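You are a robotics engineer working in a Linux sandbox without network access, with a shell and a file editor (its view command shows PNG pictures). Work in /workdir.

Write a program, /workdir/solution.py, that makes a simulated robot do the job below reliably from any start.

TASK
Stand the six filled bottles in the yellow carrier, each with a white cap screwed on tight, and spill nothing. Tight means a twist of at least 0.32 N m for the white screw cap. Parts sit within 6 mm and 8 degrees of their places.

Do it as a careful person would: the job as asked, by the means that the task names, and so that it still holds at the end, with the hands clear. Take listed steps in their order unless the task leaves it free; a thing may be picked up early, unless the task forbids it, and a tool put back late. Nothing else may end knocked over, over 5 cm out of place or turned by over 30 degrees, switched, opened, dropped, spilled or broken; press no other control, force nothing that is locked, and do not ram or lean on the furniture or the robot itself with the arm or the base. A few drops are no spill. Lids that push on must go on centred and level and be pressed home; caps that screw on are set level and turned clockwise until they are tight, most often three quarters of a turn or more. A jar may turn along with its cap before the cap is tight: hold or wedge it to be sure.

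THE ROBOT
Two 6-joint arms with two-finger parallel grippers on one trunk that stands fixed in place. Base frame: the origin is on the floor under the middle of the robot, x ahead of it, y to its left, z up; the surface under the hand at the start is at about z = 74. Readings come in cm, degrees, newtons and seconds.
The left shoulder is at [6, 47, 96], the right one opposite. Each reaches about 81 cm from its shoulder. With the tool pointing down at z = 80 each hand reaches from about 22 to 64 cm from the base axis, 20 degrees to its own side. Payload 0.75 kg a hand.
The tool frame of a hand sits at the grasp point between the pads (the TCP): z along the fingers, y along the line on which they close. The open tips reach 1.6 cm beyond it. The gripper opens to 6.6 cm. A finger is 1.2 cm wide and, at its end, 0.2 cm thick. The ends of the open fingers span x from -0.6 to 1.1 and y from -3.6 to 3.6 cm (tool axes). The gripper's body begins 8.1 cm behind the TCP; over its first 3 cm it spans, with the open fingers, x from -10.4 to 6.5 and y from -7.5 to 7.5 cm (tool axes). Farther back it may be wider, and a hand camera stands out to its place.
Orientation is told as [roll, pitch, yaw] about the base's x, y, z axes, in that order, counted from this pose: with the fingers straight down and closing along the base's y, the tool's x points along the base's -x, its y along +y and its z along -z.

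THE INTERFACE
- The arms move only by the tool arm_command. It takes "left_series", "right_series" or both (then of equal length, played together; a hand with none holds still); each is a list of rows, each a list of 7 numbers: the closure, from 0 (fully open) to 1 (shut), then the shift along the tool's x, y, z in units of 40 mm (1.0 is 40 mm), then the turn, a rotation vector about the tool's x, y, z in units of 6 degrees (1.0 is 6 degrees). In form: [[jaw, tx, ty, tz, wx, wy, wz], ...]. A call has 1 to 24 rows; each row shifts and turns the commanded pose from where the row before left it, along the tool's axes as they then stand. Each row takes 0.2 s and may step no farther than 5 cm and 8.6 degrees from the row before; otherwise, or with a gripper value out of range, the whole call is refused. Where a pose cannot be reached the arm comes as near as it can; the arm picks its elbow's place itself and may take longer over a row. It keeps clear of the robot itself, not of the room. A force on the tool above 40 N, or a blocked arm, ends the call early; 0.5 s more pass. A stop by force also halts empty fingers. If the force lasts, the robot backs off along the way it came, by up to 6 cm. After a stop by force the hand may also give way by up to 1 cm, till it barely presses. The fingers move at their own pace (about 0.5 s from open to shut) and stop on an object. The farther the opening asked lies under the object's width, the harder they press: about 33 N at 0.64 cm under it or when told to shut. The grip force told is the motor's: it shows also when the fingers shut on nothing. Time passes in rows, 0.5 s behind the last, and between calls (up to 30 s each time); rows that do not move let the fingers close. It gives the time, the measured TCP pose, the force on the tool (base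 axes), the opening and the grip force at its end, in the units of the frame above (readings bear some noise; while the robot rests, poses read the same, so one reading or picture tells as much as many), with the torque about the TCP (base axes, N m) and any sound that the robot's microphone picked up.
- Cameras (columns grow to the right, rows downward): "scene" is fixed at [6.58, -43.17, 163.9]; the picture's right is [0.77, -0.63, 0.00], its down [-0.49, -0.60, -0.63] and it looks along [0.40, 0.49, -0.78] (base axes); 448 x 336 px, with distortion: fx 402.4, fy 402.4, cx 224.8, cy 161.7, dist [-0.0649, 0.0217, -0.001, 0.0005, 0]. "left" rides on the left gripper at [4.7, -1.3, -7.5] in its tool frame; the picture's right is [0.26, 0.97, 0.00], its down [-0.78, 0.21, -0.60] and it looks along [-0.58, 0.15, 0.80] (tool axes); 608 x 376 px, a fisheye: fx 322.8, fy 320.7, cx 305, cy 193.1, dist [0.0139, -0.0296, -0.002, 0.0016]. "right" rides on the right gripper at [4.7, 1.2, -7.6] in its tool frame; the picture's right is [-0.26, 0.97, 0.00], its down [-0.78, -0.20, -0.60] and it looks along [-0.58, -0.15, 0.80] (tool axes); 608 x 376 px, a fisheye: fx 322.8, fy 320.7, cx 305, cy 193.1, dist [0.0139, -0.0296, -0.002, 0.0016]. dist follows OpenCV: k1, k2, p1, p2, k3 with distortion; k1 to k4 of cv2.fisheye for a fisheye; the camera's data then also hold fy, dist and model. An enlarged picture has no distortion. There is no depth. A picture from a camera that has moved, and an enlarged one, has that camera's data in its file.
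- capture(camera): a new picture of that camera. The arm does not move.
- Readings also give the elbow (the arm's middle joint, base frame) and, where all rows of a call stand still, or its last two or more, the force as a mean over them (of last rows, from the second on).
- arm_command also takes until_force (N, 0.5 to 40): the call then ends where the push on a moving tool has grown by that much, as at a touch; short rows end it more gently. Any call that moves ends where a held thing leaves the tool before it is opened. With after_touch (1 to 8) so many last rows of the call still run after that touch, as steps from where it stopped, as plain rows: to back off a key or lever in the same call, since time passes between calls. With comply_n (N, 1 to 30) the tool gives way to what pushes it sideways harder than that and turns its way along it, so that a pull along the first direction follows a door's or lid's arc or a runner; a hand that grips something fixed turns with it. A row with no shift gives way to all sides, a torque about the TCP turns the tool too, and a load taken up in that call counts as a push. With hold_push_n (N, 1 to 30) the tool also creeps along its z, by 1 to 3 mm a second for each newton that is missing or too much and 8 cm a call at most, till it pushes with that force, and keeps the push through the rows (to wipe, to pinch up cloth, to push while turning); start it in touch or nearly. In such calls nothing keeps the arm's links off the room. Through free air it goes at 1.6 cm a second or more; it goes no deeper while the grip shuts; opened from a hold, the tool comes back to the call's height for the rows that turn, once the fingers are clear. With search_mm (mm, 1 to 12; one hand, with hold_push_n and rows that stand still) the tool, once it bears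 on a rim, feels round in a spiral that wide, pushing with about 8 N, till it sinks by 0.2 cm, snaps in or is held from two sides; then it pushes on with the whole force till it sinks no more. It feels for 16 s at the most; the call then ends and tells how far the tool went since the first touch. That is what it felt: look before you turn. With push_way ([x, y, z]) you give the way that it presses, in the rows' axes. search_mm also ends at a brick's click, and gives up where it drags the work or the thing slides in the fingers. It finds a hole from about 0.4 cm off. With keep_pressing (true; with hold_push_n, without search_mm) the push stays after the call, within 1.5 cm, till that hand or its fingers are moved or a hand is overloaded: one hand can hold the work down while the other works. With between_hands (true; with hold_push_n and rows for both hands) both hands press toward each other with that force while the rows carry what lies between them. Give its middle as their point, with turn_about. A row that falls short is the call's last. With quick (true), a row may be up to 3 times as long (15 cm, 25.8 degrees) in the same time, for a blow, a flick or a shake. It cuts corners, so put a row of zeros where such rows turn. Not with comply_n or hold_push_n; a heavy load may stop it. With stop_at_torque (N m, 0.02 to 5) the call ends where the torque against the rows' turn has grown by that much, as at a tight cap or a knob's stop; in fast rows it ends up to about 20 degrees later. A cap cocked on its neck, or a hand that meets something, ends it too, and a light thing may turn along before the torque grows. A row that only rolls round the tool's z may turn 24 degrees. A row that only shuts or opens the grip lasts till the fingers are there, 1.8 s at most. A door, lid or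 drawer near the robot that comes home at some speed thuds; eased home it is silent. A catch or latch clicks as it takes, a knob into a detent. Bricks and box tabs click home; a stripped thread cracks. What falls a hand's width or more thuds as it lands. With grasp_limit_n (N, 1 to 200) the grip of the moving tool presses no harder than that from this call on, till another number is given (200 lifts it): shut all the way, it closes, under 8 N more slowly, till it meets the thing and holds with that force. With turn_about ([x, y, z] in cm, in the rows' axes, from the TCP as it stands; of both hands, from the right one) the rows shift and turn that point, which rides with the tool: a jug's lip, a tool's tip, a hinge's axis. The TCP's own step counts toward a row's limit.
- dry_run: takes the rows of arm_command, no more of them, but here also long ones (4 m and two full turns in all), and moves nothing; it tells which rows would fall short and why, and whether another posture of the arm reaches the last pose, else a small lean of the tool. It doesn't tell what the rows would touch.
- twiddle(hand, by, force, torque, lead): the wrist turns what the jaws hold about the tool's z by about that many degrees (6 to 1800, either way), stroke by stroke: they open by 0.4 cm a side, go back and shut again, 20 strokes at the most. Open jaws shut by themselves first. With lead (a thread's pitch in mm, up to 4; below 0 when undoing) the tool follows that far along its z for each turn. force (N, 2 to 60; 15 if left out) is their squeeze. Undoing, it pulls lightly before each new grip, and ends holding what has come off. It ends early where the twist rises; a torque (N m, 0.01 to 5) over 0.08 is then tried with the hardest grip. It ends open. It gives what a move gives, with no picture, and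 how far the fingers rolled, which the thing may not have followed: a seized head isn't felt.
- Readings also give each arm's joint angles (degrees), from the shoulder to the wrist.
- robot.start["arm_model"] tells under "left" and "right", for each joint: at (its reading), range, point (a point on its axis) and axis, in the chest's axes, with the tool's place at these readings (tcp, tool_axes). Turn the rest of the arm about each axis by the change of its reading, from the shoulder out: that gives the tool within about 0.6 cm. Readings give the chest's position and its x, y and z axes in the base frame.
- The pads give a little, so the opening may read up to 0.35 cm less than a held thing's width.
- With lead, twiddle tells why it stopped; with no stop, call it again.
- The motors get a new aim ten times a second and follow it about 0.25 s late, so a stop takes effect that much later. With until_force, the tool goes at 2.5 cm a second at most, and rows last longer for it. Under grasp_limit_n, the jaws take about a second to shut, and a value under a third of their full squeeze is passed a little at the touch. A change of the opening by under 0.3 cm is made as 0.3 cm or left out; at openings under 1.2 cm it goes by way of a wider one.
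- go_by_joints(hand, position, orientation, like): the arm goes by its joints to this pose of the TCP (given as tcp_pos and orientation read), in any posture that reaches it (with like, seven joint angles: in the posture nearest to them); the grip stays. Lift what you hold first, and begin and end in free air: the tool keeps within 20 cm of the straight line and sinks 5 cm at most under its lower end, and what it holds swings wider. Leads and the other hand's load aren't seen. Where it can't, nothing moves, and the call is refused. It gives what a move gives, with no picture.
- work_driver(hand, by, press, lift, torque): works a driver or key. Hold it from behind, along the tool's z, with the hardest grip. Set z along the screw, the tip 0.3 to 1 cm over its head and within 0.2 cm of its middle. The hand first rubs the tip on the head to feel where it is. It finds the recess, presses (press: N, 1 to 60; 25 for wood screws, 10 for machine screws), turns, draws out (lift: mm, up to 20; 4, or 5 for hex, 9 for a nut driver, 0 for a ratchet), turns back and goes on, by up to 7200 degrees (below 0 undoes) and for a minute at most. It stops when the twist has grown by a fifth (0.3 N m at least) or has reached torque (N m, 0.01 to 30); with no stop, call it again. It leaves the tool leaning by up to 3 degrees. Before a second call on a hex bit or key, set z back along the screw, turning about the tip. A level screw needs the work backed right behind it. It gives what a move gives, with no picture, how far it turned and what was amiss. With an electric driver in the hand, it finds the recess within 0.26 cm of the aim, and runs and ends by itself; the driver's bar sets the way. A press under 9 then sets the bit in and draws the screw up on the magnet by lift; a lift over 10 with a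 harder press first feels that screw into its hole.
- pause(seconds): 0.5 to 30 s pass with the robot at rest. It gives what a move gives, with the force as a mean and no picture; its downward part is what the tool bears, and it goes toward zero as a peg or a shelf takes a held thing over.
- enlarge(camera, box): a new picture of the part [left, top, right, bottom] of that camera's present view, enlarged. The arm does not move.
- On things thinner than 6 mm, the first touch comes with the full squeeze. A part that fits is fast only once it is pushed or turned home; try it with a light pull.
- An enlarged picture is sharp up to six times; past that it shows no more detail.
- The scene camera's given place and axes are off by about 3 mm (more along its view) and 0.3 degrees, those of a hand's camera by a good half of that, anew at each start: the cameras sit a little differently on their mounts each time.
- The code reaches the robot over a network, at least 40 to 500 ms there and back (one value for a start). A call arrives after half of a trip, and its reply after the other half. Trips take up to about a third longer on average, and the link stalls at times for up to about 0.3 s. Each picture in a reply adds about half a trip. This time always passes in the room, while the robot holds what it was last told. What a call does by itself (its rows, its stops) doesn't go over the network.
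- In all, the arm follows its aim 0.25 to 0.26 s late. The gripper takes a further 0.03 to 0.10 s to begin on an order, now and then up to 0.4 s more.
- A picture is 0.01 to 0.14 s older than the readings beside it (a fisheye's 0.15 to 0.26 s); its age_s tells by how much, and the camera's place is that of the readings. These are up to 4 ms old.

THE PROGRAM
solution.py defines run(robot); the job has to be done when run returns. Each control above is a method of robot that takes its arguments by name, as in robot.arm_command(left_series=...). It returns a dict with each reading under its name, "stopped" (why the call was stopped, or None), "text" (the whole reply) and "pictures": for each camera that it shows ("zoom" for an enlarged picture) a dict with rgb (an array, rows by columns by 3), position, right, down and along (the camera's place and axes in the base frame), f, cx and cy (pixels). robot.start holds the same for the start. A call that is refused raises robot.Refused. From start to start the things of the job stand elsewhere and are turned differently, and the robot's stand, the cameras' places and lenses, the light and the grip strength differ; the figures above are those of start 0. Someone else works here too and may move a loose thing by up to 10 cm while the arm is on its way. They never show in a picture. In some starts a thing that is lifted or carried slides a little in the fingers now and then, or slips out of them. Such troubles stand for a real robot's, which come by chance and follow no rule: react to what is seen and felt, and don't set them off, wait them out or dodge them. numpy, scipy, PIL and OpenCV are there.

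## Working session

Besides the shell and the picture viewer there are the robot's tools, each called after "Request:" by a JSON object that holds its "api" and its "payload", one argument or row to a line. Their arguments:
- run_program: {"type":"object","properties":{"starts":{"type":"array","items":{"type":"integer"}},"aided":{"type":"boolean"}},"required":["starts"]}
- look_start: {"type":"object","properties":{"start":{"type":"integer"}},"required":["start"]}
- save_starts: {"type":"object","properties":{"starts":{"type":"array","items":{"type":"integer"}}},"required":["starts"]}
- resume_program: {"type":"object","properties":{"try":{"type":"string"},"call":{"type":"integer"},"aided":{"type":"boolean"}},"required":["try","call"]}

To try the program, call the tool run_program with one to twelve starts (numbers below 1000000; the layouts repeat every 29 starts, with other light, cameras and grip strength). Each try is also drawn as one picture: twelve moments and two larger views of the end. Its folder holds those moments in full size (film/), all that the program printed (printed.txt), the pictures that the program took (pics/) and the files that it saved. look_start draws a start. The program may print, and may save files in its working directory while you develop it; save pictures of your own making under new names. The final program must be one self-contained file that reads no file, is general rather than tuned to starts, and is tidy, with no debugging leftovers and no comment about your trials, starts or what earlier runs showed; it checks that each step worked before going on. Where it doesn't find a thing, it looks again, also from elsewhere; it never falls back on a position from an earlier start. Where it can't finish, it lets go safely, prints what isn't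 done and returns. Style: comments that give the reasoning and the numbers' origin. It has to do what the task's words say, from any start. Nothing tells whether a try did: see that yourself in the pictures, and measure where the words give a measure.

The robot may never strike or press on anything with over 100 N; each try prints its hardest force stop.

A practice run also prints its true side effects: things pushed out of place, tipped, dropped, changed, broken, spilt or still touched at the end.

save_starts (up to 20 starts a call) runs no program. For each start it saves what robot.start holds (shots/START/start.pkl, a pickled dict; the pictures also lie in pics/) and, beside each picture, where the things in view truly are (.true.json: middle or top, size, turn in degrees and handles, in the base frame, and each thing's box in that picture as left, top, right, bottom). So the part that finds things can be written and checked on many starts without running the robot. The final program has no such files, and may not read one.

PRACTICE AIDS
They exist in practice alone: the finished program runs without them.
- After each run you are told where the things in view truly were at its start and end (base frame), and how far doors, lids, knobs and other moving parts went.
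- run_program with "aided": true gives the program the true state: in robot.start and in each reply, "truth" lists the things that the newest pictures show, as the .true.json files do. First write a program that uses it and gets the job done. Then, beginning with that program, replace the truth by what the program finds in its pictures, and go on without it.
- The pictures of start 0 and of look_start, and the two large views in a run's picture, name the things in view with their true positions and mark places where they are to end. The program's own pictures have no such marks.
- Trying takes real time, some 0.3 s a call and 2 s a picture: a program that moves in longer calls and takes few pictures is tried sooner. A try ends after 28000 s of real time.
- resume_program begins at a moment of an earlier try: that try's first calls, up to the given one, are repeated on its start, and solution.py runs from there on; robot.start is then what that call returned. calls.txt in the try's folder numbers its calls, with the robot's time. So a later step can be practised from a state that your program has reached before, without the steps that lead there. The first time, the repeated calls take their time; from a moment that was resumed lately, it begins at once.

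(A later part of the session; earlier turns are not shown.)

Request:
{"api": "run_program", "payload": {
  "starts": [55,39,79,36,38,40,41,43,45,47,48,49]
}}

```text
start 55: the program ran to its end; ended at 1355 s after 779 calls; force stops 0; side effects: none; picture: runs/026_start55/film.png
truly, at the start (base frame, cm): filled bottle middle [53.7, 7.2, 86.7], turned -17.0 degrees; filled bottle middle [52.5, 21.7, 86.7], turned 75.0 degrees; filled bottle middle [44.6, 11.0, 86.7], turned -90.0 degrees; filled bottle middle [54.6, -26.5, 86.7], turned -90.0 degrees; filled bottle middle [59.1, -35.3, 86.7], turned 17.0 degrees; filled bottle middle [43.1, -29.7, 86.7], turned -137.0 degrees; white screw cap middle [34.5, 14.3, 75.7], turned 101.0 degrees; white screw cap middle [30.6, -25.2, 75.7], turned -24.0 degrees; white screw cap middle [30.4, -13.8, 75.7], turned 57.0 degrees; white screw cap middle [38.3, 3.0, 75.7], turned 149.0 degrees; white screw cap middle [34.9, -33.7, 75.7], turned -123.0 degrees; white screw cap middle [31.8, -5.2, 75.7], turned -16.0 degrees; bottle carrier middle [49.6, -9.0, 79.6], turned -90.0 degrees; grey work board middle [44.1, -9.0, 74.5], turned -90.0 degrees; blue water sample middle [44.6, -44.5, 75.4], turned -178.0 degrees; brown sample box left front ear middle [35.9, -53.2, 74.1], turned to -0.0 degrees (shut 90.0, open 0.0)
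truly, at the end (base frame, cm): filled bottle middle [53.0, -16.0, 87.2], turned -26.0 degrees; filled bottle middle [46.0, -1.7, 87.2], turned 65.0 degrees; filled bottle middle [53.3, -1.5, 87.2], turned -93.0 degrees; filled bottle middle [46.1, -9.0, 87.2], turned -83.0 degrees; filled bottle middle [46.2, -16.1, 87.2], turned 53.0 degrees; filled bottle middle [53.4, -9.0, 87.2], turned -125.0 degrees; white screw cap middle [46.0, -1.7, 98.5], turned -121.0 degrees; white screw cap middle [53.0, -16.0, 98.5], turned 126.0 degrees; white screw cap middle [46.2, -16.1, 98.5], turned -163.0 degrees; white screw cap middle [53.4, -9.0, 98.5], turned -5.0 degrees; white screw cap middle [46.1, -9.0, 98.5], turned 8.0 degrees; white screw cap middle [53.3, -1.5, 98.5], turned 136.0 degrees
truly, parts that move: brown sample box left front ear turns from 90 (shut) to 0 (open) degrees: -0 at the start, -0 to -0 on the way, -0 at the end; brown sample box left side turns from 90 (shut) to 0 (open) degrees: 0 at the start, 0 to 0 on the way, 0 at the end; brown sample box left back ear turns from 90 (shut) to 0 (open) degrees: 0 at the start, 0 to 0 on the way, 0 at the end; brown sample box left lid wing turns from 90 (shut) to 0 (open) degrees: 0 at the start, 0 to 0 on the way, 0 at the end
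Done.
filled 6 real 2321

start 39: the program ran to its end; ended at 1802 s after 965 calls; force stops 0; side effects: none; picture: runs/026_start39/film.png
truly, at the start (base frame, cm): filled bottle middle [59.6, 8.5, 86.7], turned -90.0 degrees; filled bottle middle [58.4, 20.4, 86.7], turned 163.0 degrees; filled bottle middle [48.6, 16.4, 86.7], turned -4.0 degrees; filled bottle middle [60.7, -24.8, 86.7], turned 92.0 degrees; filled bottle middle [59.4, -35.4, 86.7], turned -25.0 degrees; filled bottle middle [46.8, -34.7, 86.7], turned -38.0 degrees; white screw cap middle [35.2, 15.7, 75.7], turned -93.0 degrees; white screw cap middle [39.9, 13.0, 75.7], turned 85.0 degrees; white screw cap middle [53.8, -24.9, 75.7], turned 140.0 degrees; white screw cap middle [36.3, -15.2, 75.7], turned -67.0 degrees; white screw cap middle [40.7, 1.3, 75.7], turned 4.0 degrees; white screw cap middle [45.3, -26.5, 75.7], turned 84.0 degrees; bottle carrier middle [54.6, -9.0, 79.6], turned -90.0 degrees; grey work board middle [49.1, -9.0, 74.5], turned -90.0 degrees; blue water sample middle [49.6, -44.5, 75.4], turned -178.0 degrees
truly, at the end (base frame, cm): filled bottle middle [51.1, -9.0, 87.2], turned -99.0 degrees; filled bottle middle [51.3, -16.3, 87.2], turned -171.0 degrees; filled bottle middle [51.1, -1.9, 87.2], turned -34.0 degrees; filled bottle middle [58.0, -8.9, 87.2], turned 118.0 degrees; filled bottle middle [58.4, -16.3, 87.2], turned -12.0 degrees; filled bottle middle [58.1, -1.8, 87.2], turned -36.0 degrees; white screw cap middle [51.1, -9.0, 98.5], turned 121.0 degrees; white screw cap middle [51.3, -16.3, 98.5], turned -128.0 degrees; white screw cap middle [58.0, -8.9, 98.5], turned -116.0 degrees; white screw cap middle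 [51.1, -1.9, 98.5], turned 83.0 degrees; white screw cap middle [58.4, -16.3, 98.5], turned -165.0 degrees; white screw cap middle [58.1, -1.8, 98.5], turned -149.0 degrees
truly, parts that move: brown sample box left front ear turns from 90 (shut) to 0 (open) degrees: -0 at the start, -0 to -0 on the way, -0 at the end; brown sample box left side turns from 90 (shut) to 0 (open) degrees: 0 at the start, 0 to 0 on the way, 0 at the end; brown sample box left back ear turns from 90 (shut) to 0 (open) degrees: 0 at the start, 0 to 0 on the way, 0 at the end; brown sample box front wall turns from 90 (shut) to 0 (open) degrees: -0 at the start, -0 to -0 on the way, -0 at the end; brown sample box left lid wing turns from 90 (shut) to 0 (open) degrees: 0 at the start, 0 to 0 on the way, 0 at the end
Looking again: the left arm was stopped: stopped in row 5 (left hand): the held thing left the tool; the commanded pose is now the measured one
Looking again: the left arm was stopped: stopped in row 5 (left hand): the held thing left the tool; the commanded pose is now the measured one
Done.
filled 6 real 4622

start 79: the program ran to its end; ended at 1590 s after 854 calls; force stops 0; side effects: none; picture: runs/026_start79/film.png
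truly, at the start (base frame, cm): filled bottle middle [56.6, 15.5, 86.7], turned -110.0 degrees; filled bottle middle [51.4, 26.1, 86.7], turned -53.0 degrees; filled bottle middle [39.3, 20.5, 86.7], turned -75.0 degrees; filled bottle middle [54.6, -21.5, 86.7], turned -90.0 degrees; filled bottle middle [51.6, -31.0, 86.7], turned -90.0 degrees; filled bottle middle [44.6, -24.0, 86.7], turned -90.0 degrees; white screw cap middle [32.9, -11.5, 75.7], turned 176.0 degrees; white screw cap middle [30.7, 22.2, 75.7], turned 46.0 degrees; white screw cap middle [36.8, -18.6, 75.7], turned -41.0 degrees; white screw cap middle [30.9, -1.1, 75.7], turned 89.0 degrees; white screw cap middle [31.0, -26.6, 75.7], turned 41.0 degrees; white screw cap middle [60.2, -30.4, 75.4], turned 141.0 degrees; grey work board middle [44.1, -4.0, 74.5], turned -90.0 degrees; bottle carrier middle [49.6, -4.0, 79.6], turned -90.0 degrees; blue water sample middle [44.7, -39.5, 75.4], turned -178.0 degrees; brown sample box left front ear middle [35.9, -48.2, 74.1], turned to -0.0 degrees (shut 90.0, open 0.0)
truly, at the end (base frame, cm): filled bottle middle [46.1, -11.2, 87.2], turned -158.0 degrees; filled bottle middle [53.3, -3.9, 87.2], turned -141.0 degrees; filled bottle middle [53.2, 3.2, 87.2], turned -59.0 degrees; filled bottle middle [46.1, 3.3, 87.2], turned -44.0 degrees; filled bottle middle [46.0, -3.9, 87.2], turned -58.0 degrees; filled bottle middle [53.3, -11.2, 87.2], turned -89.0 degrees; white screw cap middle [46.1, 3.3, 98.5], turned -27.0 degrees; white screw cap middle [53.3, -3.9, 98.5], turned -180.0 degrees; white screw cap middle [53.3, -11.2, 98.5], turned 96.0 degrees; white screw cap middle [53.2, 3.2, 98.5], turned -78.0 degrees; white screw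 cap middle [46.0, -3.9, 98.5], turned -46.0 degrees; white screw cap middle [46.1, -11.2, 98.5], turned 70.0 degrees
truly, parts that move: brown sample box left front ear turns from 90 (shut) to 0 (open) degrees: -0 at the start, -0 to -0 on the way, -0 at the end; brown sample box left side turns from 90 (shut) to 0 (open) degrees: 0 at the start, 0 to 0 on the way, 0 at the end; brown sample box left back ear turns from 90 (shut) to 0 (open) degrees: 0 at the start, 0 to 0 on the way, 0 at the end; brown sample box left lid wing turns from 90 (shut) to 0 (open) degrees: 0 at the start, 0 to 0 on the way, 0 at the end; brown sample box back wall turns from 90 (shut) to 0 (open) degrees: -0 at the start, -0 to -0 on the way, -0 at the end
Looking again: no way to go on is found
Done.
filled 6 real 2637

start 36: the program ran to its end; ended at 1620 s after 801 calls; force stops 0; side effects: none; picture: runs/026_start36/film.png
truly, at the start (base frame, cm): filled bottle middle [49.6, 13.5, 86.7], turned -90.0 degrees; filled bottle middle [53.3, 26.6, 86.7], turned 64.0 degrees; filled bottle middle [42.9, 22.2, 86.7], turned 95.0 degrees; filled bottle middle [45.7, -21.0, 86.7], turned 140.0 degrees; filled bottle middle [46.6, -31.0, 86.7], turned -90.0 degrees; filled bottle middle [36.3, -24.4, 86.7], turned 93.0 degrees; white screw cap middle [28.6, 15.5, 75.7], turned -54.0 degrees; white screw cap middle [36.0, 22.9, 75.7], turned -106.0 degrees; white screw cap middle [28.1, -18.9, 75.7], turned -135.0 degrees; white screw cap middle [53.9, -20.0, 75.7], turned 23.0 degrees; white screw cap middle [33.7, -12.5, 75.7], turned -63.0 degrees; white screw cap middle [26.7, -24.9, 75.7], turned -126.0 degrees; bottle carrier middle [44.6, -4.0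, 79.6], turned -90.0 degrees; grey work board middle [39.1, -4.0, 74.5], turned -90.0 degrees; six-pack leaflet middle [70.4, -4.0, 87.3], turned -88.0 degrees; brown sample box left side middle [39.9, -48.2, 74.1], turned to 0.0 degrees (shut 90.0, open 0.0)
truly, at the end (base frame, cm): filled bottle middle [41.0, 3.4, 87.2], turned -104.0 degrees; filled bottle middle [41.2, -11.2, 87.2], turned 9.0 degrees; filled bottle middle [48.1, 3.3, 87.2], turned 67.0 degrees; filled bottle middle [48.3, -11.3, 87.2], turned 140.0 degrees; filled bottle middle [41.2, -4.0, 87.2], turned -57.0 degrees; filled bottle middle [48.3, -4.0, 87.2], turned 91.0 degrees; white screw cap middle [48.1, 3.3, 98.5], turned 66.0 degrees; white screw cap middle [41.0, 3.4, 98.5], turned 83.0 degrees; white screw cap middle [48.3, -4.0, 98.5], turned -4.0 degrees; white screw cap middle [41.2, -11.2, 98.5], turned -137.0 degrees; white screw cap middle [41.2, -4.0, 98.5], turned -144.0 degrees; white screw cap middle [48.3, -11.3, 98.5], turned -7.0 degrees
truly, parts that move: brown sample box left side turns from 90 (shut) to 0 (open) degrees: 0 at the start, 0 to 0 on the way, 0 at the end; brown sample box left front ear turns from 90 (shut) to 0 (open) degrees: -0 at the start, -0 to -0 on the way, -0 at the end; brown sample box left back ear turns from 90 (shut) to 0 (open) degrees: 0 at the start, 0 to 0 on the way, 0 at the end; brown sample box left lid wing turns from 90 (shut) to 0 (open) degrees: 0 at the start, 0 to 0 on the way, 0 at the end
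Done.
filled 6 real 2723

start 38: the program ran to its end; ended at 1495 s after 803 calls; force stops 0; side effects: none; picture: runs/026_start38/film.png
truly, at the start (base frame, cm): filled bottle middle [53.6, 8.7, 86.7], turned 84.0 degrees; filled bottle middle [55.7, 26.0, 85.7], turned -20.0 degrees; filled bottle middle [42.2, 12.9, 86.7], turned 112.0 degrees; filled bottle middle [47.1, -40.5, 86.7], turned -137.0 degrees; filled bottle middle [35.0, -39.8, 86.7], turned 36.0 degrees; filled bottle middle [46.2, -31.0, 86.7], turned -84.0 degrees; white screw cap middle [31.8, 10.8, 75.7], turned 85.0 degrees; white screw cap middle [39.1, -7.4, 75.7], turned -5.0 degrees; white screw cap middle [31.1, -7.8, 75.7], turned -176.0 degrees; white screw cap middle [39.1, 1.4, 75.7], turned -170.0 degrees; white screw cap middle [29.4, -17.4, 75.7], turned 6.0 degrees; white screw cap middle [30.4, -29.0, 75.7], turned 103.0 degrees; bottle carrier middle [49.6, -14.0, 79.6], turned -90.0 degrees; grey work board middle [44.1, -14.0, 74.5], turned -90.0 degrees; blue water sample middle [44.7, -49.5, 75.4], turned -178.0 degrees
truly, at the end (base frame, cm): filled bottle middle [46.1, -6.6, 87.2], turned 75.0 degrees; filled bottle middle [45.7, -21.1, 87.2], turned -95.0 degrees; filled bottle middle [53.4, -21.3, 87.2], turned 60.0 degrees; filled bottle middle [45.9, -13.9, 87.2], turned -94.0 degrees; filled bottle middle [53.2, -14.0, 87.2], turned 46.0 degrees; filled bottle middle [53.1, -6.7, 87.2], turned -87.0 degrees; white screw cap middle [46.1, -6.6, 98.5], turned -134.0 degrees; white screw cap middle [45.7, -21.1, 98.5], turned 118.0 degrees; white screw cap middle [53.2, -14.0, 98.5], turned -45.0 degrees; white screw cap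 middle [53.1, -6.7, 98.5], turned 67.0 degrees; white screw cap middle [45.9, -13.9, 98.5], turned 171.0 degrees; white screw cap middle [53.4, -21.3, 98.5], turned -117.0 degrees
truly, parts that move: brown sample box left side turns from 90 (shut) to 0 (open) degrees: 0 at the start, 0 to 0 on the way, 0 at the end; brown sample box left front ear turns from 90 (shut) to 0 (open) degrees: -0 at the start, -0 to -0 on the way, -0 at the end; brown sample box left back ear turns from 90 (shut) to 0 (open) degrees: 0 at the start, 0 to 0 on the way, 0 at the end
Done.
filled 6 real 2687

start 40: the program ran to its end; ended at 1614 s after 833 calls; force stops 0; side effects: none; picture: runs/026_start40/film.png
truly, at the start (base frame, cm): filled bottle middle [54.6, 18.5, 86.7], turned -90.0 degrees; filled bottle middle [53.2, 39.1, 85.7], turned 57.0 degrees; filled bottle middle [44.6, 21.0, 86.7], turned -90.0 degrees; filled bottle middle [54.6, -16.5, 86.7], turned -90.0 degrees; filled bottle middle [51.6, -26.0, 86.7], turned -90.0 degrees; filled bottle middle [46.3, -15.4, 86.7], turned 93.0 degrees; white screw cap middle [30.7, 15.0, 75.7], turned 58.0 degrees; white screw cap middle [35.6, 3.6, 75.7], turned -91.0 degrees; white screw cap middle [36.5, 21.8, 75.7], turned 104.0 degrees; white screw cap middle [32.2, -2.5, 75.7], turned -120.0 degrees; white screw cap middle [38.7, -9.5, 75.7], turned 125.0 degrees; white screw cap middle [34.2, -19.0, 75.7], turned -41.0 degrees; bottle carrier middle [49.6, 1.0, 79.6], turned -90.0 degrees; grey work board middle [44.1, 1.0, 74.5], turned -90.0 degrees; blue water sample middle [44.6, -34.5, 75.4], turned -178.0 degrees; brown sample box left front ear middle [35.9, -43.2, 74.1],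 turned to -0.0 degrees (shut 90.0, open 0.0)
truly, at the end (base frame, cm): filled bottle middle [46.1, 1.1, 87.2], turned -122.0 degrees; filled bottle middle [46.1, -6.4, 87.2], turned 47.0 degrees; filled bottle middle [53.2, 8.0, 87.2], turned -112.0 degrees; filled bottle middle [53.1, -6.2, 87.2], turned -94.0 degrees; filled bottle middle [46.0, 8.2, 87.2], turned -92.0 degrees; filled bottle middle [53.0, 1.0, 87.2], turned 95.0 degrees; white screw cap middle [46.1, 1.1, 98.5], turned -72.0 degrees; white screw cap middle [52.9, 1.0, 98.5], turned 111.0 degrees; white screw cap middle [46.1, -6.4, 98.5], turned -58.0 degrees; white screw cap middle [53.2, 8.0, 98.5], turned 6.0 degrees; white screw cap middle [46.0, 8.2, 98.5], turned -6.0 degrees; white screw cap middle [53.1, -6.2, 98.5], turned 76.0 degrees
truly, parts that move: brown sample box left front ear turns from 90 (shut) to 0 (open) degrees: -0 at the start, -0 to -0 on the way, -0 at the end; brown sample box left side turns from 90 (shut) to 0 (open) degrees: 0 at the start, 0 to 0 on the way, 0 at the end; brown sample box left back ear turns from 90 (shut) to 0 (open) degrees: 0 at the start, 0 to 0 on the way, 0 at the end; brown sample box left lid wing turns from 90 (shut) to 0 (open) degrees: 0 at the start, 0 to 0 on the way, 0 at the end; brown sample box inner wall turns from 90 (shut) to 0 (open) degrees: 0 at the start, 0 to 0 on the way, 0 at the end
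Looking again: the cap is not where it should be
Done.
filled 6 real 2779

start 41: the program ran to its end; ended at 1312 s after 721 calls; force stops 0; side effects: none; picture: runs/026_start41/film.png
truly, at the start (base frame, cm): filled bottle middle [54.6, 18.5, 86.7], turned -90.0 degrees; filled bottle middle [52.3, 39.1, 85.7], turned 164.0 degrees; filled bottle middle [34.1, 11.4, 86.7], turned 101.0 degrees; filled bottle middle [54.6, -16.5, 86.7], turned -90.0 degrees; filled bottle middle [51.6, -26.0, 86.7], turned -90.0 degrees; filled bottle middle [43.5, -15.8, 86.7], turned -171.0 degrees; white screw cap middle [35.4, 21.5, 75.7], turned -15.0 degrees; white screw cap middle [34.1, 27.0, 75.7], turned -51.0 degrees; white screw cap middle [30.0, -9.0, 75.7], turned -104.0 degrees; white screw cap middle [33.6, -2.8, 75.7], turned -114.0 degrees; white screw cap middle [34.3, -21.0, 75.7], turned 166.0 degrees; white screw cap middle [38.9, -7.2, 75.7], turned 5.0 degrees; bottle carrier middle [49.6, 1.0, 79.6], turned -90.0 degrees; grey work board middle [44.1, 1.0, 74.5], turned -90.0 degrees; blue water sample middle [44.6, -34.5, 75.4], turned -178.0 degrees
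truly, at the end (base frame, cm): filled bottle middle [53.1, 8.2, 87.2], turned -112.0 degrees; filled bottle middle [46.2, -6.1, 87.2], turned 158.0 degrees; filled bottle middle [53.3, 1.2, 87.2], turned 114.0 degrees; filled bottle middle [46.1, 0.8, 87.2], turned -78.0 degrees; filled bottle middle [45.9, 8.3, 87.2], turned 14.0 degrees; filled bottle middle [53.3, -6.0, 87.2], turned -171.0 degrees; white screw cap middle [46.2, -6.1, 98.5], turned 93.0 degrees; white screw cap middle [53.1, 8.2, 98.5], turned 140.0 degrees; white screw cap middle [53.3, -6.0, 98.5], turned 29.0 degrees; white screw cap middle [53.3, 1.2, 98.5], turned 31.0 degrees; white screw cap middle [46.1, 0.8, 98.5], turned -52.0 degrees; white screw cap middle [45.9, 8.3, 98.5], turned -23.0 degrees
truly, parts that move: brown sample box left front ear turns from 90 (shut) to 0 (open) degrees: -0 at the start, -0 to -0 on the way, -0 at the end; brown sample box left side turns from 90 (shut) to 0 (open) degrees: 0 at the start, 0 to 0 on the way, 0 at the end; brown sample box left back ear turns from 90 (shut) to 0 (open) degrees: 0 at the start, 0 to 0 on the way, 0 at the end; brown sample box left lid wing turns from 90 (shut) to 0 (open) degrees: 0 at the start, 0 to 0 on the way, 0 at the end
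Done.
filled 6 real 2378

start 43: the program ran to its end; ended at 1443 s after 808 calls; force stops 0; side effects: none; picture: runs/026_start43/film.png
truly, at the start (base frame, cm): filled bottle middle [54.6, 8.5, 86.7], turned -90.0 degrees; filled bottle middle [53.0, 21.1, 86.7], turned 128.0 degrees; filled bottle middle [42.1, 15.4, 86.7], turned -1.0 degrees; filled bottle middle [54.6, -26.5, 86.7], turned -90.0 degrees; filled bottle middle [56.4, -35.4, 86.7], turned 27.0 degrees; filled bottle middle [36.5, -34.3, 86.7], turned -123.0 degrees; white screw cap middle [32.3, 17.1, 75.7], turned 58.0 degrees; white screw cap middle [37.2, -15.3, 75.7], turned -37.0 degrees; white screw cap middle [30.4, -13.4, 75.7], turned 45.0 degrees; white screw cap middle [42.2, 6.9, 75.7], turned 21.0 degrees; white screw cap middle [45.6, -31.1, 75.7], turned 176.0 degrees; white screw cap middle [30.7, -26.2, 75.7], turned 53.0 degrees; bottle carrier middle [49.6, -9.0, 79.6], turned -90.0 degrees; grey work board middle [44.1, -9.0, 74.5], turned -90.0 degrees; blue water sample middle [44.7, -44.5, 75.4], turned -178.0 degrees
truly, at the end (base frame, cm): filled bottle middle [53.4, -16.4, 87.2], turned -166.0 degrees; filled bottle middle [46.0, -2.0, 87.2], turned 102.0 degrees; filled bottle middle [53.2, -2.0, 87.2], turned -22.0 degrees; filled bottle middle [45.9, -9.0, 87.2], turned -54.0 degrees; filled bottle middle [46.0, -16.1, 87.2], turned 47.0 degrees; filled bottle middle [53.0, -8.9, 87.2], turned -116.0 degrees; white screw cap middle [53.2, -2.0, 98.5], turned -159.0 degrees; white screw cap middle [46.0, -16.1, 98.5], turned 147.0 degrees; white screw cap middle [53.0, -8.9, 98.5], turned 133.0 degrees; white screw cap middle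 [46.0, -2.0, 98.5], turned -162.0 degrees; white screw cap middle [45.9, -9.0, 98.5], turned 0.0 degrees; white screw cap middle [53.4, -16.4, 98.5], turned -170.0 degrees
truly, parts that move: brown sample box left front ear turns from 90 (shut) to 0 (open) degrees: -0 at the start, -0 to -0 on the way, -0 at the end; brown sample box left back ear turns from 90 (shut) to 0 (open) degrees: 0 at the start, 0 to 0 on the way, 0 at the end; brown sample box left side turns from 90 (shut) to 0 (open) degrees: 0 at the start, 0 to 0 on the way, 0 at the end; brown sample box left lid wing turns from 90 (shut) to 0 (open) degrees: 0 at the start, 0 to 0 on the way, 0 at the end
Looking again: the cap is not in the fingers
Done.
filled 6 real 5424

start 45: the program ran to its end; ended at 1476 s after 768 calls; force stops 0; side effects: none; picture: runs/026_start45/film.png
truly, at the start (base frame, cm): filled bottle middle [54.2, 11.5, 86.7], turned -120.0 degrees; filled bottle middle [55.1, 28.1, 85.7], turned 96.0 degrees; filled bottle middle [40.7, 15.2, 86.7], turned 77.0 degrees; filled bottle middle [56.7, -27.0, 86.7], turned -86.0 degrees; filled bottle middle [51.6, -36.0, 86.7], turned -90.0 degrees; filled bottle middle [42.1, -35.1, 86.7], turned 9.0 degrees; white screw cap middle [32.4, -20.5, 75.7], turned 5.0 degrees; white screw cap middle [44.0, 6.0, 75.7], turned 50.0 degrees; white screw cap middle [43.5, -26.8, 75.7], turned 19.0 degrees; white screw cap middle [30.0, -6.4, 75.7], turned -108.0 degrees; white screw cap middle [32.5, -33.0, 75.7], turned 134.0 degrees; white screw cap middle [30.9, -0.7, 75.7], turned -99.0 degrees; bottle carrier middle [49.6, -9.0, 79.6], turned -90.0 degrees; grey work board middle [44.1, -9.0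, 74.5], turned -90.0 degrees; blue water sample middle [44.6, -44.5, 75.4], turned -178.0 degrees; brown sample box left front ear middle [35.9, -53.2, 74.1], turned to -0.0 degrees (shut 90.0, open 0.0)
truly, at the end (base frame, cm): filled bottle middle [53.0, -8.8, 87.2], turned -109.0 degrees; filled bottle middle [45.9, -16.1, 87.2], turned 16.0 degrees; filled bottle middle [53.0, -1.9, 87.2], turned 48.0 degrees; filled bottle middle [45.9, -1.7, 87.2], turned -64.0 degrees; filled bottle middle [45.9, -9.1, 87.2], turned -57.0 degrees; filled bottle middle [53.1, -16.2, 87.2], turned 19.0 degrees; white screw cap middle [45.9, -9.1, 98.5], turned 162.0 degrees; white screw cap middle [45.9, -16.1, 98.5], turned -152.0 degrees; white screw cap middle [53.1, -16.2, 98.5], turned 104.0 degrees; white screw cap middle [53.0, -8.8, 98.5], turned 85.0 degrees; white screw cap middle [45.9, -1.7, 98.5], turned -64.0 degrees; white screw cap middle [53.0, -1.9, 98.5], turned 72.0 degrees
truly, parts that move: brown sample box left front ear turns from 90 (shut) to 0 (open) degrees: -0 at the start, -0 to -0 on the way, -0 at the end; brown sample box left back ear turns from 90 (shut) to 0 (open) degrees: 0 at the start, 0 to 0 on the way, 0 at the end; brown sample box left side turns from 90 (shut) to 0 (open) degrees: 0 at the start, 0 to 0 on the way, 0 at the end; brown sample box left lid wing turns from 90 (shut) to 0 (open) degrees: 0 at the start, 0 to 0 on the way, 0 at the end
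Done.
filled 6 real 4660

start 47: the program ran to its end; ended at 1542 s after 761 calls; force stops 0; side effects: none; picture: runs/026_start47/film.png
truly, at the start (base frame, cm): filled bottle middle [54.6, 18.5, 86.7], turned -90.0 degrees; filled bottle middle [52.8, 35.8, 85.7], turned 169.0 degrees; filled bottle middle [43.8, 25.2, 86.7], turned -64.0 degrees; filled bottle middle [55.6, -16.0, 86.7], turned -122.0 degrees; filled bottle middle [55.0, -25.8, 86.7], turned 69.0 degrees; filled bottle middle [45.2, -17.2, 86.7], turned 7.0 degrees; white screw cap middle [38.8, 10.2, 75.7], turned 72.0 degrees; white screw cap middle [29.2, 5.2, 75.7], turned 93.0 degrees; white screw cap middle [30.0, 27.3, 75.7], turned 93.0 degrees; white screw cap middle [30.4, -21.0, 75.7], turned -11.0 degrees; white screw cap middle [38.7, 1.7, 75.7], turned 4.0 degrees; white screw cap middle [33.6, -3.0, 75.7], turned -139.0 degrees; bottle carrier middle [49.6, 1.0, 79.6], turned -90.0 degrees; blue water sample middle [44.7, -34.5, 75.4], turned -178.0 degrees; grey work board middle [44.1, 1.0, 74.5], turned -90.0 degrees; brown sample box left front ear middle [35.9, -43.2, 74.1], turned to -0.0 degrees (shut 90.0, open 0.0)
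truly, at the end (base frame, cm): filled bottle middle [46.0, 1.1, 87.2], turned -115.0 degrees; filled bottle middle [46.3, 8.4, 87.2], turned 142.0 degrees; filled bottle middle [53.2, 8.3, 87.2], turned -73.0 degrees; filled bottle middle [53.1, -6.3, 87.2], turned -115.0 degrees; filled bottle middle [46.1, -6.3, 87.2], turned 77.0 degrees; filled bottle middle [53.6, 1.0, 87.2], turned -11.0 degrees; white screw cap middle [46.3, 8.4, 98.5], turned 166.0 degrees; white screw cap middle [53.2, 8.3, 98.5], turned -119.0 degrees; white screw cap middle [46.0, 1.1, 98.5], turned -177.0 degrees; white screw cap middle [53.1, -6.3, 98.5], turned 25.0 degrees; white screw cap middle [46.1, -6.3, 98.5], turned 15.0 degrees; white screw cap middle [53.6, 1.0, 98.5], turned 18.0 degrees
truly, parts that move: brown sample box left front ear turns from 90 (shut) to 0 (open) degrees: -0 at the start, -0 to -0 on the way, -0 at the end; brown sample box left side turns from 90 (shut) to 0 (open) degrees: 0 at the start, 0 to 0 on the way, 0 at the end; brown sample box left back ear turns from 90 (shut) to 0 (open) degrees: 0 at the start, 0 to 0 on the way, 0 at the end; brown sample box left lid wing turns from 90 (shut) to 0 (open) degrees: 0 at the start, 0 to 0 on the way, 0 at the end; brown sample box inner wall turns from 90 (shut) to 0 (open) degrees: 0 at the start, 0 to 0 on the way, 0 at the end
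Looking again: the cap is not where it should be
Done.
filled 6 real 2620

start 48: the program ran to its end; ended at 1639 s after 854 calls; force stops 0; side effects: none; picture: runs/026_start48/film.png
truly, at the start (base frame, cm): filled bottle middle [54.6, 18.5, 86.7], turned -90.0 degrees; filled bottle middle [58.5, 38.6, 85.7], turned -174.0 degrees; filled bottle middle [43.8, 25.1, 86.7], turned -165.0 degrees; filled bottle middle [56.2, -17.7, 86.7], turned -2.0 degrees; filled bottle middle [51.6, -26.0, 86.7], turned -90.0 degrees; filled bottle middle [42.6, -18.6, 86.7], turned 165.0 degrees; white screw cap middle [47.5, 18.3, 75.7], turned -89.0 degrees; white screw cap middle [37.1, 14.6, 75.7], turned -123.0 degrees; white screw cap middle [32.1, 25.6, 75.7], turned -56.0 degrees; white screw cap middle [36.0, -0.5, 75.7], turned 22.0 degrees; white screw cap middle [59.1, -25.4, 75.7], turned -152.0 degrees; white screw cap middle [35.1, -20.2, 75.7], turned -178.0 degrees; red water sample middle [38.7, -73.5, 75.4], turned 174.0 degrees; brown sample box right front ear middle [35.9, -63.8, 74.1], turned to -0.0 degrees (shut 90.0, open 0.0); brown sample box right side middle [45.0, -63.8, 74.1], turned to 0.0 degrees (shut 90.0, open 0.0); brown sample box wall top middle [33.6, -53.5, 74.1], turned to -0.0 degrees (shut 90.0, open 0.0)
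truly, at the end (base frame, cm): filled bottle middle [46.0, 8.2, 87.2], turned -104.0 degrees; filled bottle middle [45.8, -6.2, 87.2], turned 111.0 degrees; filled bottle middle [53.3, 8.3, 87.2], turned -177.0 degrees; filled bottle middle [53.2, -6.3, 87.2], turned 6.0 degrees; filled bottle middle [45.7, 0.9, 87.2], turned -59.0 degrees; filled bottle middle [53.0, 1.3, 87.2], turned -178.0 degrees; white screw cap middle [46.0, 8.2, 98.5], turned 115.0 degrees; white screw cap middle [45.7, 0.9, 98.5], turned -31.0 degrees; white screw cap middle [53.3, 8.3, 98.5], turned 92.0 degrees; white screw cap middle [53.0, 1.3, 98.5], turned -130.0 degrees; white screw cap middle [45.8, -6.2, 98.5], turned 69.0 degrees; white screw cap middle [53.2, -6.3, 98.5], turned 29.0 degrees
truly, parts that move: brown sample box right front ear turns from 90 (shut) to 0 (open) degrees: -0 at the start, -0 to -0 on the way, -0 at the end; brown sample box right side turns from 90 (shut) to 0 (open) degrees: 0 at the start, 0 to 0 on the way, 0 at the end; brown sample box wall top turns from 90 (shut) to 0 (open) degrees: -0 at the start, -0 to -0 on the way, -0 at the end; brown sample box left front ear turns from 90 (shut) to 0 (open) degrees: -0 at the start, -0 to -0 on the way, -0 at the end; brown sample box left side turns from 90 (shut) to 0 (open) degrees: 0 at the start, 0 to 0 on the way, 0 at the end; brown sample box left back ear turns from 90 (shut) to 0 (open) degrees: 0 at the start, 0 to 0 on the way, 0 at the end; brown sample box left lid wing turns from 90 (shut) to 0 (open) degrees: 0 at the start, 0 to 0 on the way, 0 at the end; brown sample box front wall turns from 90 (shut) to 0 (open) degrees: -0 at the start, -0 to -0 on the way, -0 at the end
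Looking again: no way to go on is found
Done.
filled 6 real 2653

start 49: the program ran to its end; ended at 1507 s after 777 calls; force stops 0; side effects: none; picture: runs/026_start49/film.png
truly, at the start (base frame, cm): filled bottle middle [59.0, 16.5, 86.7], turned 179.0 degrees; filled bottle middle [56.6, 28.0, 86.7], turned -90.0 degrees; filled bottle middle [46.3, 23.2, 86.7], turned -75.0 degrees; filled bottle middle [61.1, -16.9, 86.7], turned -167.0 degrees; filled bottle middle [56.6, -26.0, 86.7], turned -90.0 degrees; filled bottle middle [40.6, -15.7, 86.7], turned 72.0 degrees; white screw cap middle [39.5, 24.8, 75.7], turned -92.0 degrees; white screw cap middle [42.9, 15.2, 75.7], turned -4.0 degrees; white screw cap middle [34.9, -5.1, 75.7], turned 154.0 degrees; white screw cap middle [41.8, -3.8, 75.7], turned -170.0 degrees; white screw cap middle [45.9, -26.0, 75.7], turned 92.0 degrees; white screw cap middle [39.4, -24.8, 75.7], turned -169.0 degrees; grey work board middle [49.1, 1.0, 74.5], turned -90.0 degrees; bottle carrier middle [54.6, 1.0, 79.6], turned -90.0 degrees
truly, at the end (base frame, cm): filled bottle middle [51.0, -6.3, 87.2], turned 136.0 degrees; filled bottle middle [50.9, 8.3, 87.2], turned -108.0 degrees; filled bottle middle [58.1, 0.9, 87.2], turned -93.0 degrees; filled bottle middle [51.3, 1.1, 87.2], turned -58.0 degrees; filled bottle middle [58.3, 8.3, 87.2], turned -1.0 degrees; filled bottle middle [58.4, -5.9, 87.2], turned 73.0 degrees; white screw cap middle [58.1, 0.9, 98.5], turned 56.0 degrees; white screw cap middle [50.9, 8.3, 98.5], turned 155.0 degrees; white screw cap middle [58.4, -5.9, 98.5], turned 5.0 degrees; white screw cap middle [51.3, 1.1, 98.5], turned 32.0 degrees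; white screw cap middle [58.3, 8.3, 98.5], turned 2.0 degrees; white screw cap middle [51.0, -6.3, 98.5], turned -10.0 degrees
truly, parts that move: brown sample box left front ear turns from 90 (shut) to 0 (open) degrees: -0 at the start, -0 to -0 on the way, -0 at the end; brown sample box left side turns from 90 (shut) to 0 (open) degrees: 0 at the start, 0 to 0 on the way, 0 at the end; brown sample box left back ear turns from 90 (shut) to 0 (open) degrees: 0 at the start, 0 to 0 on the way, 0 at the end; brown sample box front wall turns from 90 (shut) to 0 (open) degrees: -0 at the start, -0 to -0 on the way, -0 at the end; brown sample box left lid wing turns from 90 (shut) to 0 (open) degrees: 0 at the start, 0 to 0 on the way, 0 at the end
Done.
filled 6 real 2544
```

```bash
cd /workdir; ls runs | tail -13; ls runs/026_start39; python dev/stats.py 026 | cut -c1-900; grep -H TROUBLE runs/026_*/log.txt | grep -v 'TROUBLE \(step\|cap_bottle\)' | cut -c1-200
```

```text
025_start26
026_start36
026_start38
026_start39
026_start40
026_start41
026_start43
026_start45
026_start47
026_start48
026_start49
026_start55
026_start79
calls.txt
film
film.png
log.pkl
log.txt
pics
printed.txt
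solution.py
search 2 43#376 [0.06, 0.06, 0.02]; 45#449 [-0.12, -0.07, 0.01]
twist 72 [0.4  0.44 0.48 0.58 0.62]
lower 138 [-0.45 -0.24  0.06  0.37 10.  ]
tilt 14 36#767:3; 38#435:3; 39#214:3; 39#572:3; 40#316:5; 40#329:9; 45#600:3; 47#151:5; 48#574:5; 48#579:4; 49#493:4; 55#389:4; 55#649:3; 55#740:4
far 28 38#531 q28,62 dz-2.8; 39#194 q34,53 dz-3.3; 39#308 q25,65 dz-2.9; 39#663 q28,60 dz-2.8; 39#714 q36,56 dz-1.3; 39#933 q33,51 dz-3.8; 40#207 q31,58 dz-3.1; 40#669 q28,57 dz-3.8; 40#804 q29,54 dz-3.5; 41#156 q27,62 dz-3.1; 41#555 q28,57 dz-3.0; 41#692 q27,58 dz-2.8; 43#179 q30,59 dz-2.8; 45#155 q30,59 dz-3.2; 45#258 q38,45 dz-3.7; 47#156 q30,58 dz-3.5; 48#227 q30,56 dz-3.9; 49#163 q28,62 dz-2.6; 49#274 q34,53 dz-3.8; 49#380 q37,43 dz-4.7; 49#408 q29,72 dz-1.3; 49#500 q27,65 dz-3.2; 49#526 q28,71 dz-1.3; 55#184 q34,53 dz-3.0; 55#310 q28,76 dz-0.6; 79#230 q24,66 dz-2.7; 79#339 q38,44 dz-2.9; 79#556 q24,66 dz-2.6
runs/026_start39/log.txt: 941.3 #485  TROUBLE carry the left arm was stopped: stopped in row 5 (left hand): the held thing left the tool; the commanded pose is now the measured one
runs/026_start39/log.txt:1015.5 #530  TROUBLE carry the left arm was stopped: stopped in row 5 (left hand): the held thing left the tool; the commanded pose is now the measured one
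runs/026_start40/log.txt: 237.1 #99   TROUBLE take_cap the cap is not where it should be
runs/026_start43/log.txt:1184.6 #654  TROUBLE take_cap the cap is not in the fingers
runs/026_start47/log.txt:1002.1 #483  TROUBLE take_cap the cap is not where it should be
```

View /workdir/runs/026_start39/film.png

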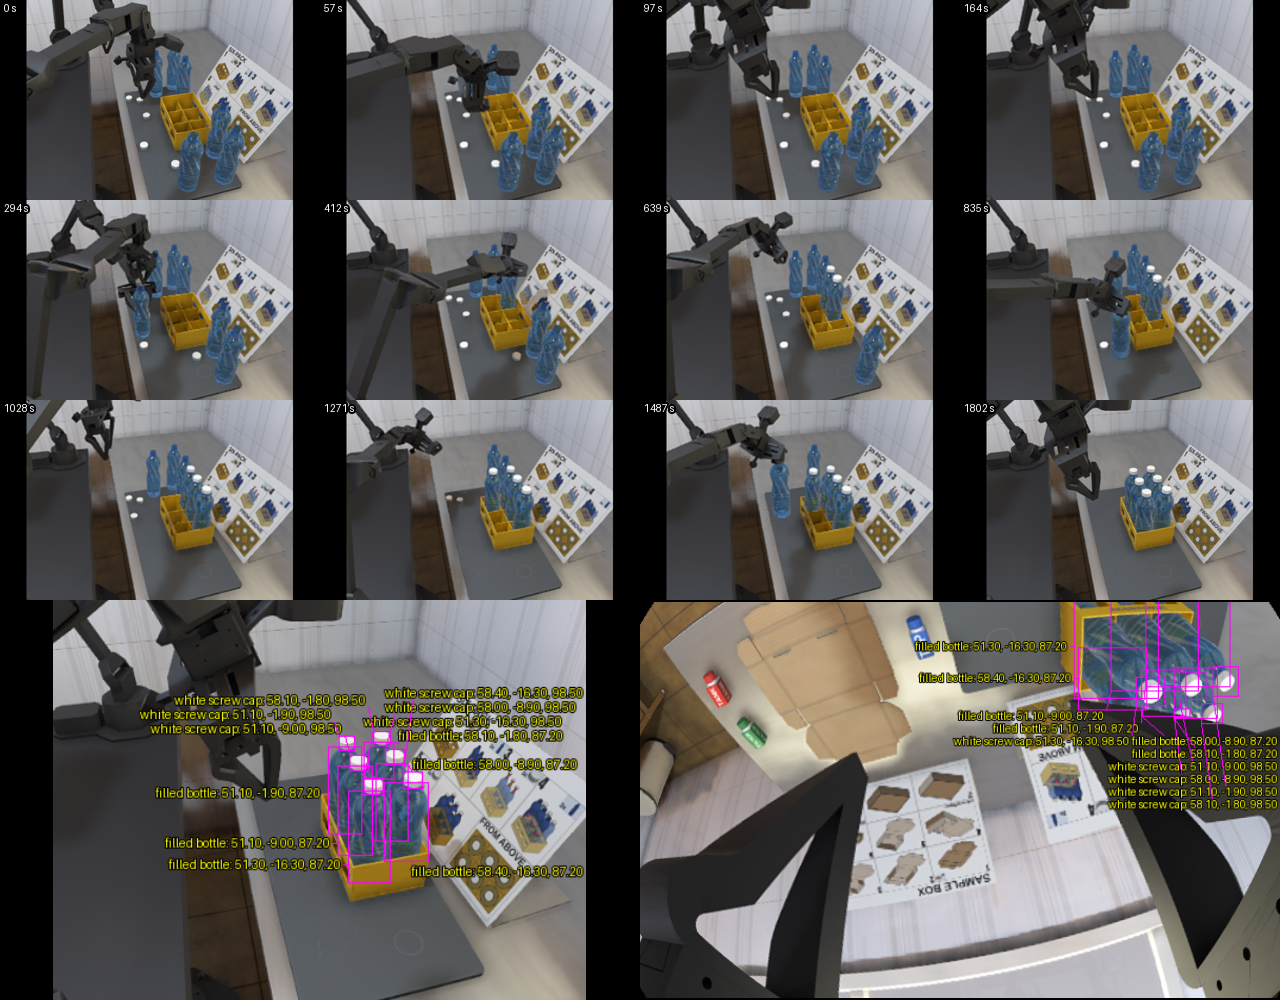

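```bash
cd /workdir; cat dev/sh.sh; bash dev/sh.sh 026_start39 474 490 230; echo ....; bash dev/sh.sh 026_start39 519 534 230; echo ....; grep -n '>> carry' runs/026_start39/log.txt | cut -c1-120
```

```text
#!/bin/bash
# sh.sh run from to : compact log
awk -v a=$2 -v b=$3 '{n=substr($2,2)+0; if(n>=a&&n<=b)print}' /workdir/runs/$1/log.txt | sed -E 's/\.follow\.send//; s/_run_module_as_main.//; s/ .{2}stops so far: [0-9]+.{2}$//; s/  +/ /g; s/\[ /[/g; s/ 0\. 0\. 0\. \]/]/g; s/; the commanded pose is now the measured one//; s/ [0-9]+s$//' | cut -c1-${4:-230}
 924.7 #475 LOOK 67 locate.look_over.look_from left
 924.7 #475 CHECK [0.93 0.94 0.94] [1. 1. 0.63]
 924.7 #475 FIT carry.sight.locate BOTTLE [48.39 16.62 98.4] moved [-0.01 0.06 0.] sup [0.61] none
 927.5 #476 glide l 8 p [45.95 21.6 104.98] z [0.35 -0.71 -0.61] q [19.1 -0.1 107.4 53.4 42.1 -80.3] F [-0.4 1. 0.1] Tz -0.06 -0.01 gap 5.0 0.0
 928.4 #477 open.rest.send l 1 p [45.95 21.6 104.96] z [0.36 -0.71 -0.61] q [19.2 -0.1 107.5 53.3 41.9 -80.2] F [-0.7 -0.3 0.4] Tz -0.07 0.01 gap 5.0 0.0
 929.7 #478 glide l 3 p [46.21 21.04 102.01] z [0.31 -0.7 -0.64] q [19.7 3.7 107.5 53.6 41.8 -79.3] F [-2.5 0.7 -1.2] Tz 0.06 0.02 gap 5.0 0.1
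 931.0 #480 LOOK 68 carry.sight.approach left
 931.0 #480 CHECK [0.95 1. ] [0.78 0.44]
 931.0 #480 FIT _step2.carry.sight BOTTLE [48.41 16.49 98.33] moved [0.02 -0.13 -0.07] sup [0.33] none
 933.1 #481 line l 5 p [48.15 17. 98.03] z [0.31 -0.7 -0.65] q [24.4 12.3 103.9 57.3 35.4 -82.3] F [-2.2 0.7 -0.3] Tz -0.06 -0.04 gap 5.0 0.1
 935.3 #482 shut.rest.send l 2 {'grasp_limit_n': 19} p [48.26 16.86 98.06] z [0.32 -0.7 -0.64] q [24.5 12.5 103.6 57.3 35.3 -82.2] F [-0.7 1.1 -0.1] Tz -0.05 -0.01 gap 2.48 16.7
 937.9 #483 line l 5 p [48.19 17.05 101.85] z [0.31 -0.69 -0.65] q [24.3 9.6 99.7 50.3 39.6 -73.5] F [1.6 -0.4 -1.7] Tz -0.01 0.01 gap 0.0 1.7 ['stopped in row 5 (left hand): the held thing left the tool']
 939.0 #484 open.rest.send l 1 p [48.16 17.04 101.84] z [0.31 -0.7 -0.65] q [24.3 9.6 99.8 50.3 39.6 -73.4] F [0.9 -0.4 -0.3] Tz -0.05 -0.06 gap 4.98 0.1
 941.3 #485 line l 8 p [46.39 21.05 105.1 ] z [0.3 -0.69 -0.65] q [19.6 2.5 102.5 48.3 46.5 -72.4] F [3.3 -0.9 -1. ] Tz 0.06 -0.01 gap 4.98 0.1
 941.3 #485 TROUBLE carry the left arm was stopped: stopped in row 5 (left hand): the held thing left the tool
 941.3 #485 TROUBLE step the left arm was stopped: stopped in row 5 (left hand): the held thing left the tool
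 941.3 #485 >> survey
 942.5 #486 open.rest.send r 1 p [29.95 -41.26 122.46] z [0.36 0.08 -0.93] q [13.1 -26.9 85.6 0.8 100. 14.6] F [-0.5 0.7 0.6] Tz -0.05 0.01 gap 6.6 0.1
 946.2 #487 glide l 15 p [29.75 41. 122.02] z [0.32 -0.08 -0.94] q [14.5 -26.5 86.1 0.1 99.5 14.6] F [-0.3 0.7 -1.3] Tz -0.01 -0.03 gap 4.98 0.2
 947.4 #488 open.rest.send l 1 p [29.63 41.07 122.2 ] z [0.32 -0.08 -0.94] q [14.4 -26.5 85.7 0.1 100. 14.8] F [-0.9 -0.3 -2.2] Tz -0.01 -0.03 gap 6.6 0.1
 949.7 #489 glide r 8 p [34.98 -41.02 117.94] z [0.02 0.02 -1. ] q [10.3 -8.6 76.3 2.4 111.2 -32.4] F [-2.2 0.1 -2.6] Tz 0.0 -0.01 gap 6.6 0.1
....
 997.8 #519 LOOK 77 locate.look_over.look_from left
 997.8 #519 CHECK [0.96 0.92 0.99] [1. 1. 0.67]
 997.8 #519 FIT carry.sight.locate BOTTLE [47.97 17.02 98.4] moved [0.04 0.05 0.] sup [0.64] none
1000.6 #520 glide l 8 p [45.51 21.59 104.51] z [0.35 -0.7 -0.62] q [19.5 -0.3 108.3 52.7 41.9 -79.6] F [-0.2 -0.3 1.1] Tz -0.1 0.04 gap 5.0 0.1
1001.5 #521 open.rest.send l 1 p [45.51 21.59 104.49] z [0.35 -0.7 -0.62] q [19.5 -0.3 108.3 52.7 41.8 -79.5] F [-0.2 -0.2 0. ] Tz -0.07 0.0 gap 5.0 0.0
1002.7 #522 glide l 2 p [45.88 21.53 102.22] z [0.31 -0.7 -0.64] q [19. 2.7 108.5 54.3 42.4 -80.9] F [0.4 -0.2 0.8] Tz 0.03 0.0 gap 5.0 0.1
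1003.9 #524 LOOK 78 carry.sight.approach left
1003.9 #524 CHECK [0.88 1. ] [0.78 0.44]
1003.9 #524 FIT _step2.carry.sight BOTTLE [47.98 16.95 98.34] moved [0.01 -0.07 -0.06] sup [0.4] none
1006.3 #525 line l 6 p [47.56 17.55 98.18] z [0.31 -0.7 -0.64] q [23.9 10.9 105.6 58. 35.6 -83.3] F [-2.6 0.8 0.1] Tz -0.09 0.0 gap 5.0 0.1
1007.5 #526 line l 1 p [47.83 17.3 98.26] z [0.32 -0.69 -0.65] q [24.2 11.4 104.7 57. 35.4 -82. ] F [-2. 1.3 1.1] Tz -0.03 -0.01 gap 5.0 0.0
1009.9 #527 shut.rest.send l 2 {'grasp_limit_n': 19} p [47.89 17.15 98.29] z [0.32 -0.7 -0.64] q [24.4 11.4 104.7 57.5 34.9 -82.3] F [-1.1 -0.5 0.4] Tz -0.04 -0.01 gap 2.46 17.2
1011.6 #528 line l 5 p [47.71 17.57 101.57] z [0.31 -0.69 -0.65] q [24. 8.6 101.5 50.9 39.3 -74.3] F [0.2 -0.1 -2.1] Tz 0.06 -0.02 gap 1.0 0.1 ['stopped in row 5 (left hand): the held thing left the tool']
1013.1 #529 open.rest.send l 1 p [47.64 17.58 101.6 ] z [0.31 -0.69 -0.65] q [23.9 8.6 101.5 50.9 39.5 -74.4] F [-0.9 -0.2 0.5] Tz 0.02 -0.01 gap 5.0 0.0
1015.5 #530 line l 8 p [45.98 21.55 104.76] z [0.31 -0.69 -0.66] q [19.3 1.5 104.1 48.2 46.1 -72.7] F [2.3 -1.3 -0.3] Tz 0.03 0.0 gap 5.0 0.0
1015.5 #530 TROUBLE carry the left arm was stopped: stopped in row 5 (left hand): the held thing left the tool
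1015.5 #530 TROUBLE step the left arm was stopped: stopped in row 5 (left hand): the held thing left the tool
1015.5 #530 >> survey
1016.4 #531 open.rest.send r 1 p [30.41 -40.7 122.16] z [0.36 0.08 -0.93] q [14.6 -26.2 85.7 0.2 99.2 14.9] F [0.2 0.5 0.6] Tz -0.01 0.08 gap 6.6 0.0
1020.1 #532 glide l 15 p [29.6 40.64 121.97] z [0.31 -0.08 -0.95] q [15.6 -26.3 85.9 -0.2 100. 15.5] F [-0.2 0. -1.6] Tz -0.04 0.02 gap 5.0 0.1
1021.3 #533 open.rest.send l 1 p [29.61 40.71 122. ] z [0.31 -0.08 -0.95] q [15.5 -26.4 85.9 -0.3 100. 15.6] F [-0.1 0.1 -1.1] Tz -0.02 0.01 gap 6.6 0.0
1023.5 #534 glide r 7 p [34.93 -41.1 118.21] z [0.02 0.03 -1. ] q [9.9 -8.7 75.9 2.7 111.4 -32. ] F [-2.5 -0.4 -1.9] Tz 0.0 -0.01 gap 6.6 0.0
....
62: 166.9 #75   >> carry [ 46.9 -34.6  98.4] [37.1 -7.9 98.4]
182: 371.6 #176  >> carry [37.  -7.9 98.4] [58.2 -1.5 98.9]
214: 422.4 #201  >> carry [ 60.8 -24.6  98.4] [ 41.5 -20.   98.4]
318: 580.5 #288  >> carry [ 41.7 -20.   98.4] [58.3 -8.9 98.9]
381: 676.5 #340  >> carry [ 59.5 -35.2  98.4] [ 41.5 -20.   98.4]
479: 826.3 #420  >> carry [ 41.5 -20.   98.4] [ 58.3 -16.1  98.9]
537: 911.5 #467  >> carry [48.4 16.6 98.4] [45.6 16.6 98.4]
587: 981.0 #511  >> carry [47.9 17.  98.4] [45.7 16.6 98.4]
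638:1054.7 #556  >> carry [47.4 17.1 98.4] [43.5 18.6 98.4]
744:1213.2 #644  >> carry [43.6 18.8 98.4] [50.9 -1.5 98.9]
808:1315.5 #697  >> carry [59.5  8.7 98.4] [37.1 -7.8 98.4]
910:1470.4 #780  >> carry [37.2 -7.9 98.4] [50.9 -8.9 98.9]
970:1560.0 #829  >> carry [58.2 20.6 98.4] [39.2 10.5 98.4]
1070:1708.6 #911  >> carry [39.2 10.5 98.4] [ 51.  -16.1  98.9]
```

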